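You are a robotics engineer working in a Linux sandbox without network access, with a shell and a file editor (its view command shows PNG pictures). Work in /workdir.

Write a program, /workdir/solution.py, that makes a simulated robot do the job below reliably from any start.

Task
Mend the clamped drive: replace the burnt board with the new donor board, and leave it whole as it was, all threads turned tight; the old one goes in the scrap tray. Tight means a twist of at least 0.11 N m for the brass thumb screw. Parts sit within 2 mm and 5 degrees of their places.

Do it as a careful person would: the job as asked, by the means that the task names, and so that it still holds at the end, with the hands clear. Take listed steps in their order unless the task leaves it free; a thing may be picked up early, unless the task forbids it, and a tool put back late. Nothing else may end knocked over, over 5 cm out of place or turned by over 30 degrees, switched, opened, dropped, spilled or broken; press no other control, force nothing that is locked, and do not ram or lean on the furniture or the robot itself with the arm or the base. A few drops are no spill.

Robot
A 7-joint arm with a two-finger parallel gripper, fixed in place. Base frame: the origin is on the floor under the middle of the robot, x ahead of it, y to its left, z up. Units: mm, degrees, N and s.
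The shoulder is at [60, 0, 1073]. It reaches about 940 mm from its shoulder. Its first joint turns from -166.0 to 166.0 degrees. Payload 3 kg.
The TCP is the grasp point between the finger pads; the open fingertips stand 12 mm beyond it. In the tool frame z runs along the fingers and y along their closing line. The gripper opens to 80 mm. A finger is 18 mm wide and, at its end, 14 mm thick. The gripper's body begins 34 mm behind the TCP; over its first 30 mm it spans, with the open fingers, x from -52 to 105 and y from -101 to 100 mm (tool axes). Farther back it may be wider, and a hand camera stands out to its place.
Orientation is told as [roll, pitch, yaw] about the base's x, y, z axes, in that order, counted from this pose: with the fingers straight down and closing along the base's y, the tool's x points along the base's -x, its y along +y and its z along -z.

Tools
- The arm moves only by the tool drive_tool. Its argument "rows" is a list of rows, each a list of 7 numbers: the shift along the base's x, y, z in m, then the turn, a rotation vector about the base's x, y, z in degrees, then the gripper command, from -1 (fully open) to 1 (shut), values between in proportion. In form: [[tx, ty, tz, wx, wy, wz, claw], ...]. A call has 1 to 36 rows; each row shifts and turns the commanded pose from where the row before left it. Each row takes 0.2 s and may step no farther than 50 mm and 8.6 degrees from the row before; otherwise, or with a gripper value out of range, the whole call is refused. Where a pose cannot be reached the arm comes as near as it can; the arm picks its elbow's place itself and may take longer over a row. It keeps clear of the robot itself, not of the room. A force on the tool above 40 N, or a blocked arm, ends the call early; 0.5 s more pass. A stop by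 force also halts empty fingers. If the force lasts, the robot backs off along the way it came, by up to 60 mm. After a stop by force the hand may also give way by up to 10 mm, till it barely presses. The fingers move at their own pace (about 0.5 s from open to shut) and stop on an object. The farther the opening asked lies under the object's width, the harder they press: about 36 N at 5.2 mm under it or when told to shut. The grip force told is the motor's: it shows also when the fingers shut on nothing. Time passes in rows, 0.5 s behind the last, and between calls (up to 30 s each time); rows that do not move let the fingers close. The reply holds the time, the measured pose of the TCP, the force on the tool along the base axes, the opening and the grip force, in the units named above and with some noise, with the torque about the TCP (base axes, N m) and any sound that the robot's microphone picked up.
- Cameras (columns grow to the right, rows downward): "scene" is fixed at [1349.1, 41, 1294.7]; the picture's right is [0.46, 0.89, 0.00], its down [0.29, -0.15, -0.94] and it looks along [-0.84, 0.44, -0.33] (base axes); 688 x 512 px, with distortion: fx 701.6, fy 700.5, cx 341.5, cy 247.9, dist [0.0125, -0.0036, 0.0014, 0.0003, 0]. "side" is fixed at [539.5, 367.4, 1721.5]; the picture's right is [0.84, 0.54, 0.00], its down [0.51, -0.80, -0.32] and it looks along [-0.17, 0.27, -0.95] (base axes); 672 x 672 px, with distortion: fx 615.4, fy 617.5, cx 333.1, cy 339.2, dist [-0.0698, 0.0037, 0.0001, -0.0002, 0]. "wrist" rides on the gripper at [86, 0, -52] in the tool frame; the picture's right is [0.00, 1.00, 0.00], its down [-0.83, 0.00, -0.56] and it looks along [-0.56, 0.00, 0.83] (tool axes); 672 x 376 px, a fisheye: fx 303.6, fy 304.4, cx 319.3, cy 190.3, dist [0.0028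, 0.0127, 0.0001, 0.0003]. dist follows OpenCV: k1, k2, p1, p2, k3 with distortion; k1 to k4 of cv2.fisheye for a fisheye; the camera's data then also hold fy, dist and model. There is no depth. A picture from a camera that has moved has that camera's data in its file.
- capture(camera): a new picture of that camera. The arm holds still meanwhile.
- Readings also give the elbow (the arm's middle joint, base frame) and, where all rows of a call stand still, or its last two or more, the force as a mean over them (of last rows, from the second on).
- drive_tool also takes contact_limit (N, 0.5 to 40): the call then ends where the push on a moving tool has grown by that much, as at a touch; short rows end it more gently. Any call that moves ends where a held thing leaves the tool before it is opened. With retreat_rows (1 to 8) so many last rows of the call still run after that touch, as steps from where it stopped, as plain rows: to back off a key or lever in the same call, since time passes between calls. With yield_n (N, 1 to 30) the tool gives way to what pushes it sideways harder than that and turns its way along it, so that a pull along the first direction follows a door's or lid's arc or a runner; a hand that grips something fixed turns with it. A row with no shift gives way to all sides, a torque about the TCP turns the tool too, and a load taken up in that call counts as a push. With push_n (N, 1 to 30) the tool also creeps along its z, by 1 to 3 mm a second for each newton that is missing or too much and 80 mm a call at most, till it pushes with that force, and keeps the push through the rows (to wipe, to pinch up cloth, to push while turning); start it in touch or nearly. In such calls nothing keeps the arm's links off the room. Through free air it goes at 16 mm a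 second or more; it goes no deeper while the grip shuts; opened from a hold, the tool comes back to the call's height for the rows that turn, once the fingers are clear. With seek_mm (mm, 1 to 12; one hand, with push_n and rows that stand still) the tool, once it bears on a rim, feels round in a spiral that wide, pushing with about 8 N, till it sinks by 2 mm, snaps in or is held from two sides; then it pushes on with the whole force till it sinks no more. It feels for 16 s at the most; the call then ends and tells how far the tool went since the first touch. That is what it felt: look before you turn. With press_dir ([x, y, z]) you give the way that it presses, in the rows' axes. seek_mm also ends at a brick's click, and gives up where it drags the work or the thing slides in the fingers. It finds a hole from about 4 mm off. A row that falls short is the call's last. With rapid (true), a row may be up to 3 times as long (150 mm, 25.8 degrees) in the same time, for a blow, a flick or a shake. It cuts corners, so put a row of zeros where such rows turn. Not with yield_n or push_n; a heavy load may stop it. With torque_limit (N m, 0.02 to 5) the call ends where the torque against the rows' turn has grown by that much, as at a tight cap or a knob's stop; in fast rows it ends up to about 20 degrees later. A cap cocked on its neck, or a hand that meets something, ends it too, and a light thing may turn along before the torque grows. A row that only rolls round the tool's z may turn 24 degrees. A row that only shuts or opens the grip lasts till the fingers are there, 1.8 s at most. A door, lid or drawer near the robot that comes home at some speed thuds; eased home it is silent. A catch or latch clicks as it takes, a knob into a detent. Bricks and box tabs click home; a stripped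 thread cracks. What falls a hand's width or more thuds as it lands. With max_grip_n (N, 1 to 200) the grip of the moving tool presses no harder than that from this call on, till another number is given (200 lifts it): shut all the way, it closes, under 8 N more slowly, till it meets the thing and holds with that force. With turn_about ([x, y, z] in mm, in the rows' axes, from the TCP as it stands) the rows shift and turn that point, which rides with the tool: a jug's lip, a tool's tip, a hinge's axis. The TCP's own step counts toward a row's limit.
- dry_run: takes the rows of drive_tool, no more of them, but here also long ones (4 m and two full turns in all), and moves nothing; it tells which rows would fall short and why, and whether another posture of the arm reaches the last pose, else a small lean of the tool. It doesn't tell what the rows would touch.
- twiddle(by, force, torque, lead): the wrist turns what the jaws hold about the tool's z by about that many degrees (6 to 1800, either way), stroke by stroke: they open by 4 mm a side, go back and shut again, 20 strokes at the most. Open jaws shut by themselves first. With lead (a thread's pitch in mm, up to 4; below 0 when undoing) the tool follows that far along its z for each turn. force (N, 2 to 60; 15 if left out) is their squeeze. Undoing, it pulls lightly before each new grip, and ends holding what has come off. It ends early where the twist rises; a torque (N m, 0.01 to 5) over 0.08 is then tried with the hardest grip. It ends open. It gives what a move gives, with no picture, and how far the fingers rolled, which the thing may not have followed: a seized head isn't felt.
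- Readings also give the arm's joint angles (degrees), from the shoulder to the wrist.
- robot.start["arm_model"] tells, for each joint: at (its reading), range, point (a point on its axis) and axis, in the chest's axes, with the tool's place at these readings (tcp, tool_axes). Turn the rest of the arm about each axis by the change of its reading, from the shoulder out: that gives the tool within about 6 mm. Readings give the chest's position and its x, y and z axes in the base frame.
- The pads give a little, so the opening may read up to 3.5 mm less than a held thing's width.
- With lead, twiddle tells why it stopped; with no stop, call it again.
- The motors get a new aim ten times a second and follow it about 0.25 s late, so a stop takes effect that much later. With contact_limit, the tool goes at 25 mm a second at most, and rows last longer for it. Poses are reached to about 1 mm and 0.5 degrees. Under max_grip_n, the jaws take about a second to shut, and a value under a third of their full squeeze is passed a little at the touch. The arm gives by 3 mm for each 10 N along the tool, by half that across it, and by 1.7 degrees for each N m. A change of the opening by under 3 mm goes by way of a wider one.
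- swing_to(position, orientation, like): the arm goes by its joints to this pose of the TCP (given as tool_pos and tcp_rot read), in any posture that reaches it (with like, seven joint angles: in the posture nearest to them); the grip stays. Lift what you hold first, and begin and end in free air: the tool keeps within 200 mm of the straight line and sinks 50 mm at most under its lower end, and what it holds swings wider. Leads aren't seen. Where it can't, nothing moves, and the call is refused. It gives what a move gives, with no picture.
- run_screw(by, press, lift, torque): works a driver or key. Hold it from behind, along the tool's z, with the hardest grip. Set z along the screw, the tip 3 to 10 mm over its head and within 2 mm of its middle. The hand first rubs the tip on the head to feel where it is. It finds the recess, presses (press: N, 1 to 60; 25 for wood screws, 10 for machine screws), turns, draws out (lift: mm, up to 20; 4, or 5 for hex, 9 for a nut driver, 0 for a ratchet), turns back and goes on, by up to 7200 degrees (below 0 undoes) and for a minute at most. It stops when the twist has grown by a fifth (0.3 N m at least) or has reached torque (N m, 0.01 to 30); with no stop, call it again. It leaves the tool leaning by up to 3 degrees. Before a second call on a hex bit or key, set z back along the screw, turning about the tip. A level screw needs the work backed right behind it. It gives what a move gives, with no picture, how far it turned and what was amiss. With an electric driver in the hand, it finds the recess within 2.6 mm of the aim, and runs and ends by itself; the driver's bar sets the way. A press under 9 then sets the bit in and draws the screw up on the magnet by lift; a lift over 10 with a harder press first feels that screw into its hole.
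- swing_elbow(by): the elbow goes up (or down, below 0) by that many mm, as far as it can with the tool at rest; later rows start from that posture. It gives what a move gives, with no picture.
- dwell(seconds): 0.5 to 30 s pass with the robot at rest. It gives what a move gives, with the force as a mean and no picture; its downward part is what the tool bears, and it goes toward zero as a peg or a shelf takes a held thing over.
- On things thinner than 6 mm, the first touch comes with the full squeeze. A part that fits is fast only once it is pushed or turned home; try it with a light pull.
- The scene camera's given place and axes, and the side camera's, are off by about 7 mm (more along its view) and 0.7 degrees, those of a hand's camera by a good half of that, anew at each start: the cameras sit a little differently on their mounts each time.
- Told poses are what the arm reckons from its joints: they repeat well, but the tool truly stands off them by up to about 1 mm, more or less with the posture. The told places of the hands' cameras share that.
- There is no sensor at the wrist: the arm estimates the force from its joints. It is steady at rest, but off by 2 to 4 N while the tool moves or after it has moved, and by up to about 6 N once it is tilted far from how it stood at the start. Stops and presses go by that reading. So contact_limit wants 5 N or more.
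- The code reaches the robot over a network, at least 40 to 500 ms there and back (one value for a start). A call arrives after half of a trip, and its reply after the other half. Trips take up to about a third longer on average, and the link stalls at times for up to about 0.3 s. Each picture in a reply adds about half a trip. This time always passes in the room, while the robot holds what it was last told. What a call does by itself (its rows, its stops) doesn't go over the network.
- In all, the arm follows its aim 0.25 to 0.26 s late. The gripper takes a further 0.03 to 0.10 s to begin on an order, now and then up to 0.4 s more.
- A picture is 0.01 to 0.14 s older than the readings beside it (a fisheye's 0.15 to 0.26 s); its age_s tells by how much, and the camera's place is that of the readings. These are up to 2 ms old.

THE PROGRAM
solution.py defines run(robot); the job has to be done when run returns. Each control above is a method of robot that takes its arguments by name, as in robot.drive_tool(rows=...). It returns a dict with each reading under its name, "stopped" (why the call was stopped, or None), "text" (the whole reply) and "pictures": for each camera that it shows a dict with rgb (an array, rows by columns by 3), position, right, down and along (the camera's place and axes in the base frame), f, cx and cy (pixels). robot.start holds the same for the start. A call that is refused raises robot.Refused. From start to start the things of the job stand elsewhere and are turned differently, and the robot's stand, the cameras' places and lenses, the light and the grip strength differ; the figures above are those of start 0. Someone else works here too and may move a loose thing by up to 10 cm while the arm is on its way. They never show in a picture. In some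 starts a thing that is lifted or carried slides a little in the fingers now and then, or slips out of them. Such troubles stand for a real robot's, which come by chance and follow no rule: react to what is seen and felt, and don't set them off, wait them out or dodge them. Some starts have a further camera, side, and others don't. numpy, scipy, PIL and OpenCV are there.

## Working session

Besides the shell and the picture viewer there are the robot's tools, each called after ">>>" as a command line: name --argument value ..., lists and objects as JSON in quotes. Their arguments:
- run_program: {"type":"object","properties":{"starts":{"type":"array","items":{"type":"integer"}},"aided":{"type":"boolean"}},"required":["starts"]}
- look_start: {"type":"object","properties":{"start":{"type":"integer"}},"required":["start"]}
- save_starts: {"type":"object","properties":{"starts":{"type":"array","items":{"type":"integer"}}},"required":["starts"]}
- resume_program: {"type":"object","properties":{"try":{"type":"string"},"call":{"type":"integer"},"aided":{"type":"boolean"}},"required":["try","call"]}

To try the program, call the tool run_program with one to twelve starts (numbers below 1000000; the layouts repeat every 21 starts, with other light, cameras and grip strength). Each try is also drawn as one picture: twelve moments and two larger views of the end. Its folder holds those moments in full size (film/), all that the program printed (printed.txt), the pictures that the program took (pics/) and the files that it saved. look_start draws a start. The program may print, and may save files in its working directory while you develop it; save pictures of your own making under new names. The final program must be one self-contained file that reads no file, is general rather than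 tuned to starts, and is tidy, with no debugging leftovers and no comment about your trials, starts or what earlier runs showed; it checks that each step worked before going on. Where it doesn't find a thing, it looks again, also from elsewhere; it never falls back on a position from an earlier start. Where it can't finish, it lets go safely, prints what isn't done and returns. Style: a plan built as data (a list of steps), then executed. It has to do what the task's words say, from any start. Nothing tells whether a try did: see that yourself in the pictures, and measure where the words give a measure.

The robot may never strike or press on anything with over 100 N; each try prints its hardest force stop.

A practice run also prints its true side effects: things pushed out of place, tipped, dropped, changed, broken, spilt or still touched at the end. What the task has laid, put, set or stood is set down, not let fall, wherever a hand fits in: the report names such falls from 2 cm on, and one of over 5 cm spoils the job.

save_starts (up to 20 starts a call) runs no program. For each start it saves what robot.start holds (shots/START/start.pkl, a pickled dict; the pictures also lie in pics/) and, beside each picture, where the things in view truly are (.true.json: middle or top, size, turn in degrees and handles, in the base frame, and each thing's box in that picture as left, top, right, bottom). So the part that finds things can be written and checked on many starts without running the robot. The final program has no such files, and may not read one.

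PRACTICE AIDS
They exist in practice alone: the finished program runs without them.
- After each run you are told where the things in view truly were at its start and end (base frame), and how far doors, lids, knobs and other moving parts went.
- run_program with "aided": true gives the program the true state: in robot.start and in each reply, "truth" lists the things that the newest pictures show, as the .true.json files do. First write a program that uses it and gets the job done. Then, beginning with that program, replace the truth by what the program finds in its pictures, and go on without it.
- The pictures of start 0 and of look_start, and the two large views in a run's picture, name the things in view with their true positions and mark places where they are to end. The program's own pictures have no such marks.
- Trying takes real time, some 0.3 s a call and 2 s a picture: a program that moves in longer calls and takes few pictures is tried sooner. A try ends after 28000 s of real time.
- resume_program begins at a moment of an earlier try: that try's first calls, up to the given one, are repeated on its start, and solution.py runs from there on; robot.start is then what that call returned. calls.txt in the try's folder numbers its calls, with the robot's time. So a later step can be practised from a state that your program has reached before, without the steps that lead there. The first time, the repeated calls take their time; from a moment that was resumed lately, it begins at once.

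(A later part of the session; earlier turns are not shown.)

View /workdir/runs/044_start584917/film.png

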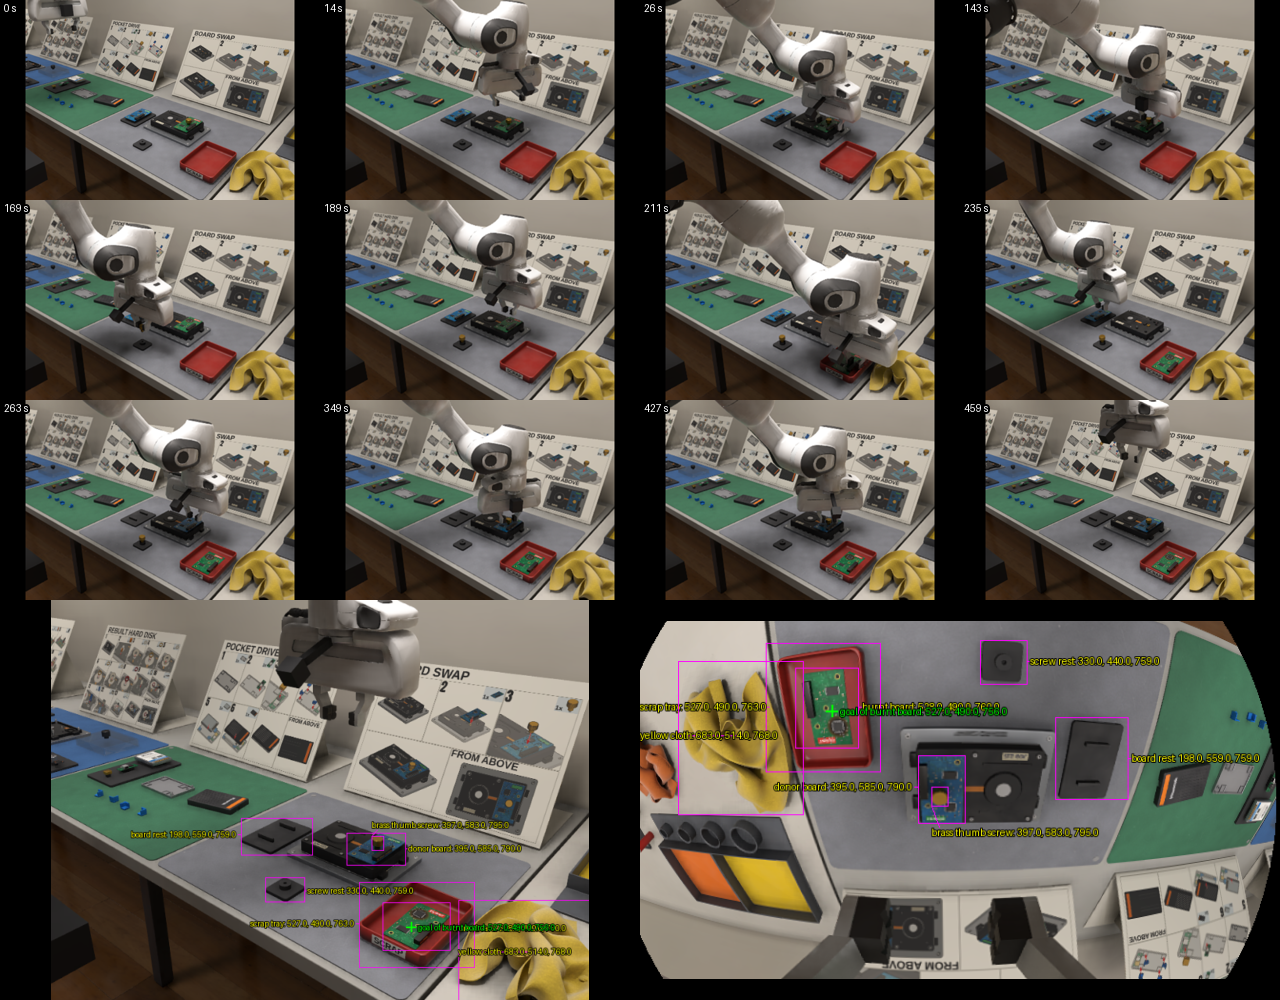

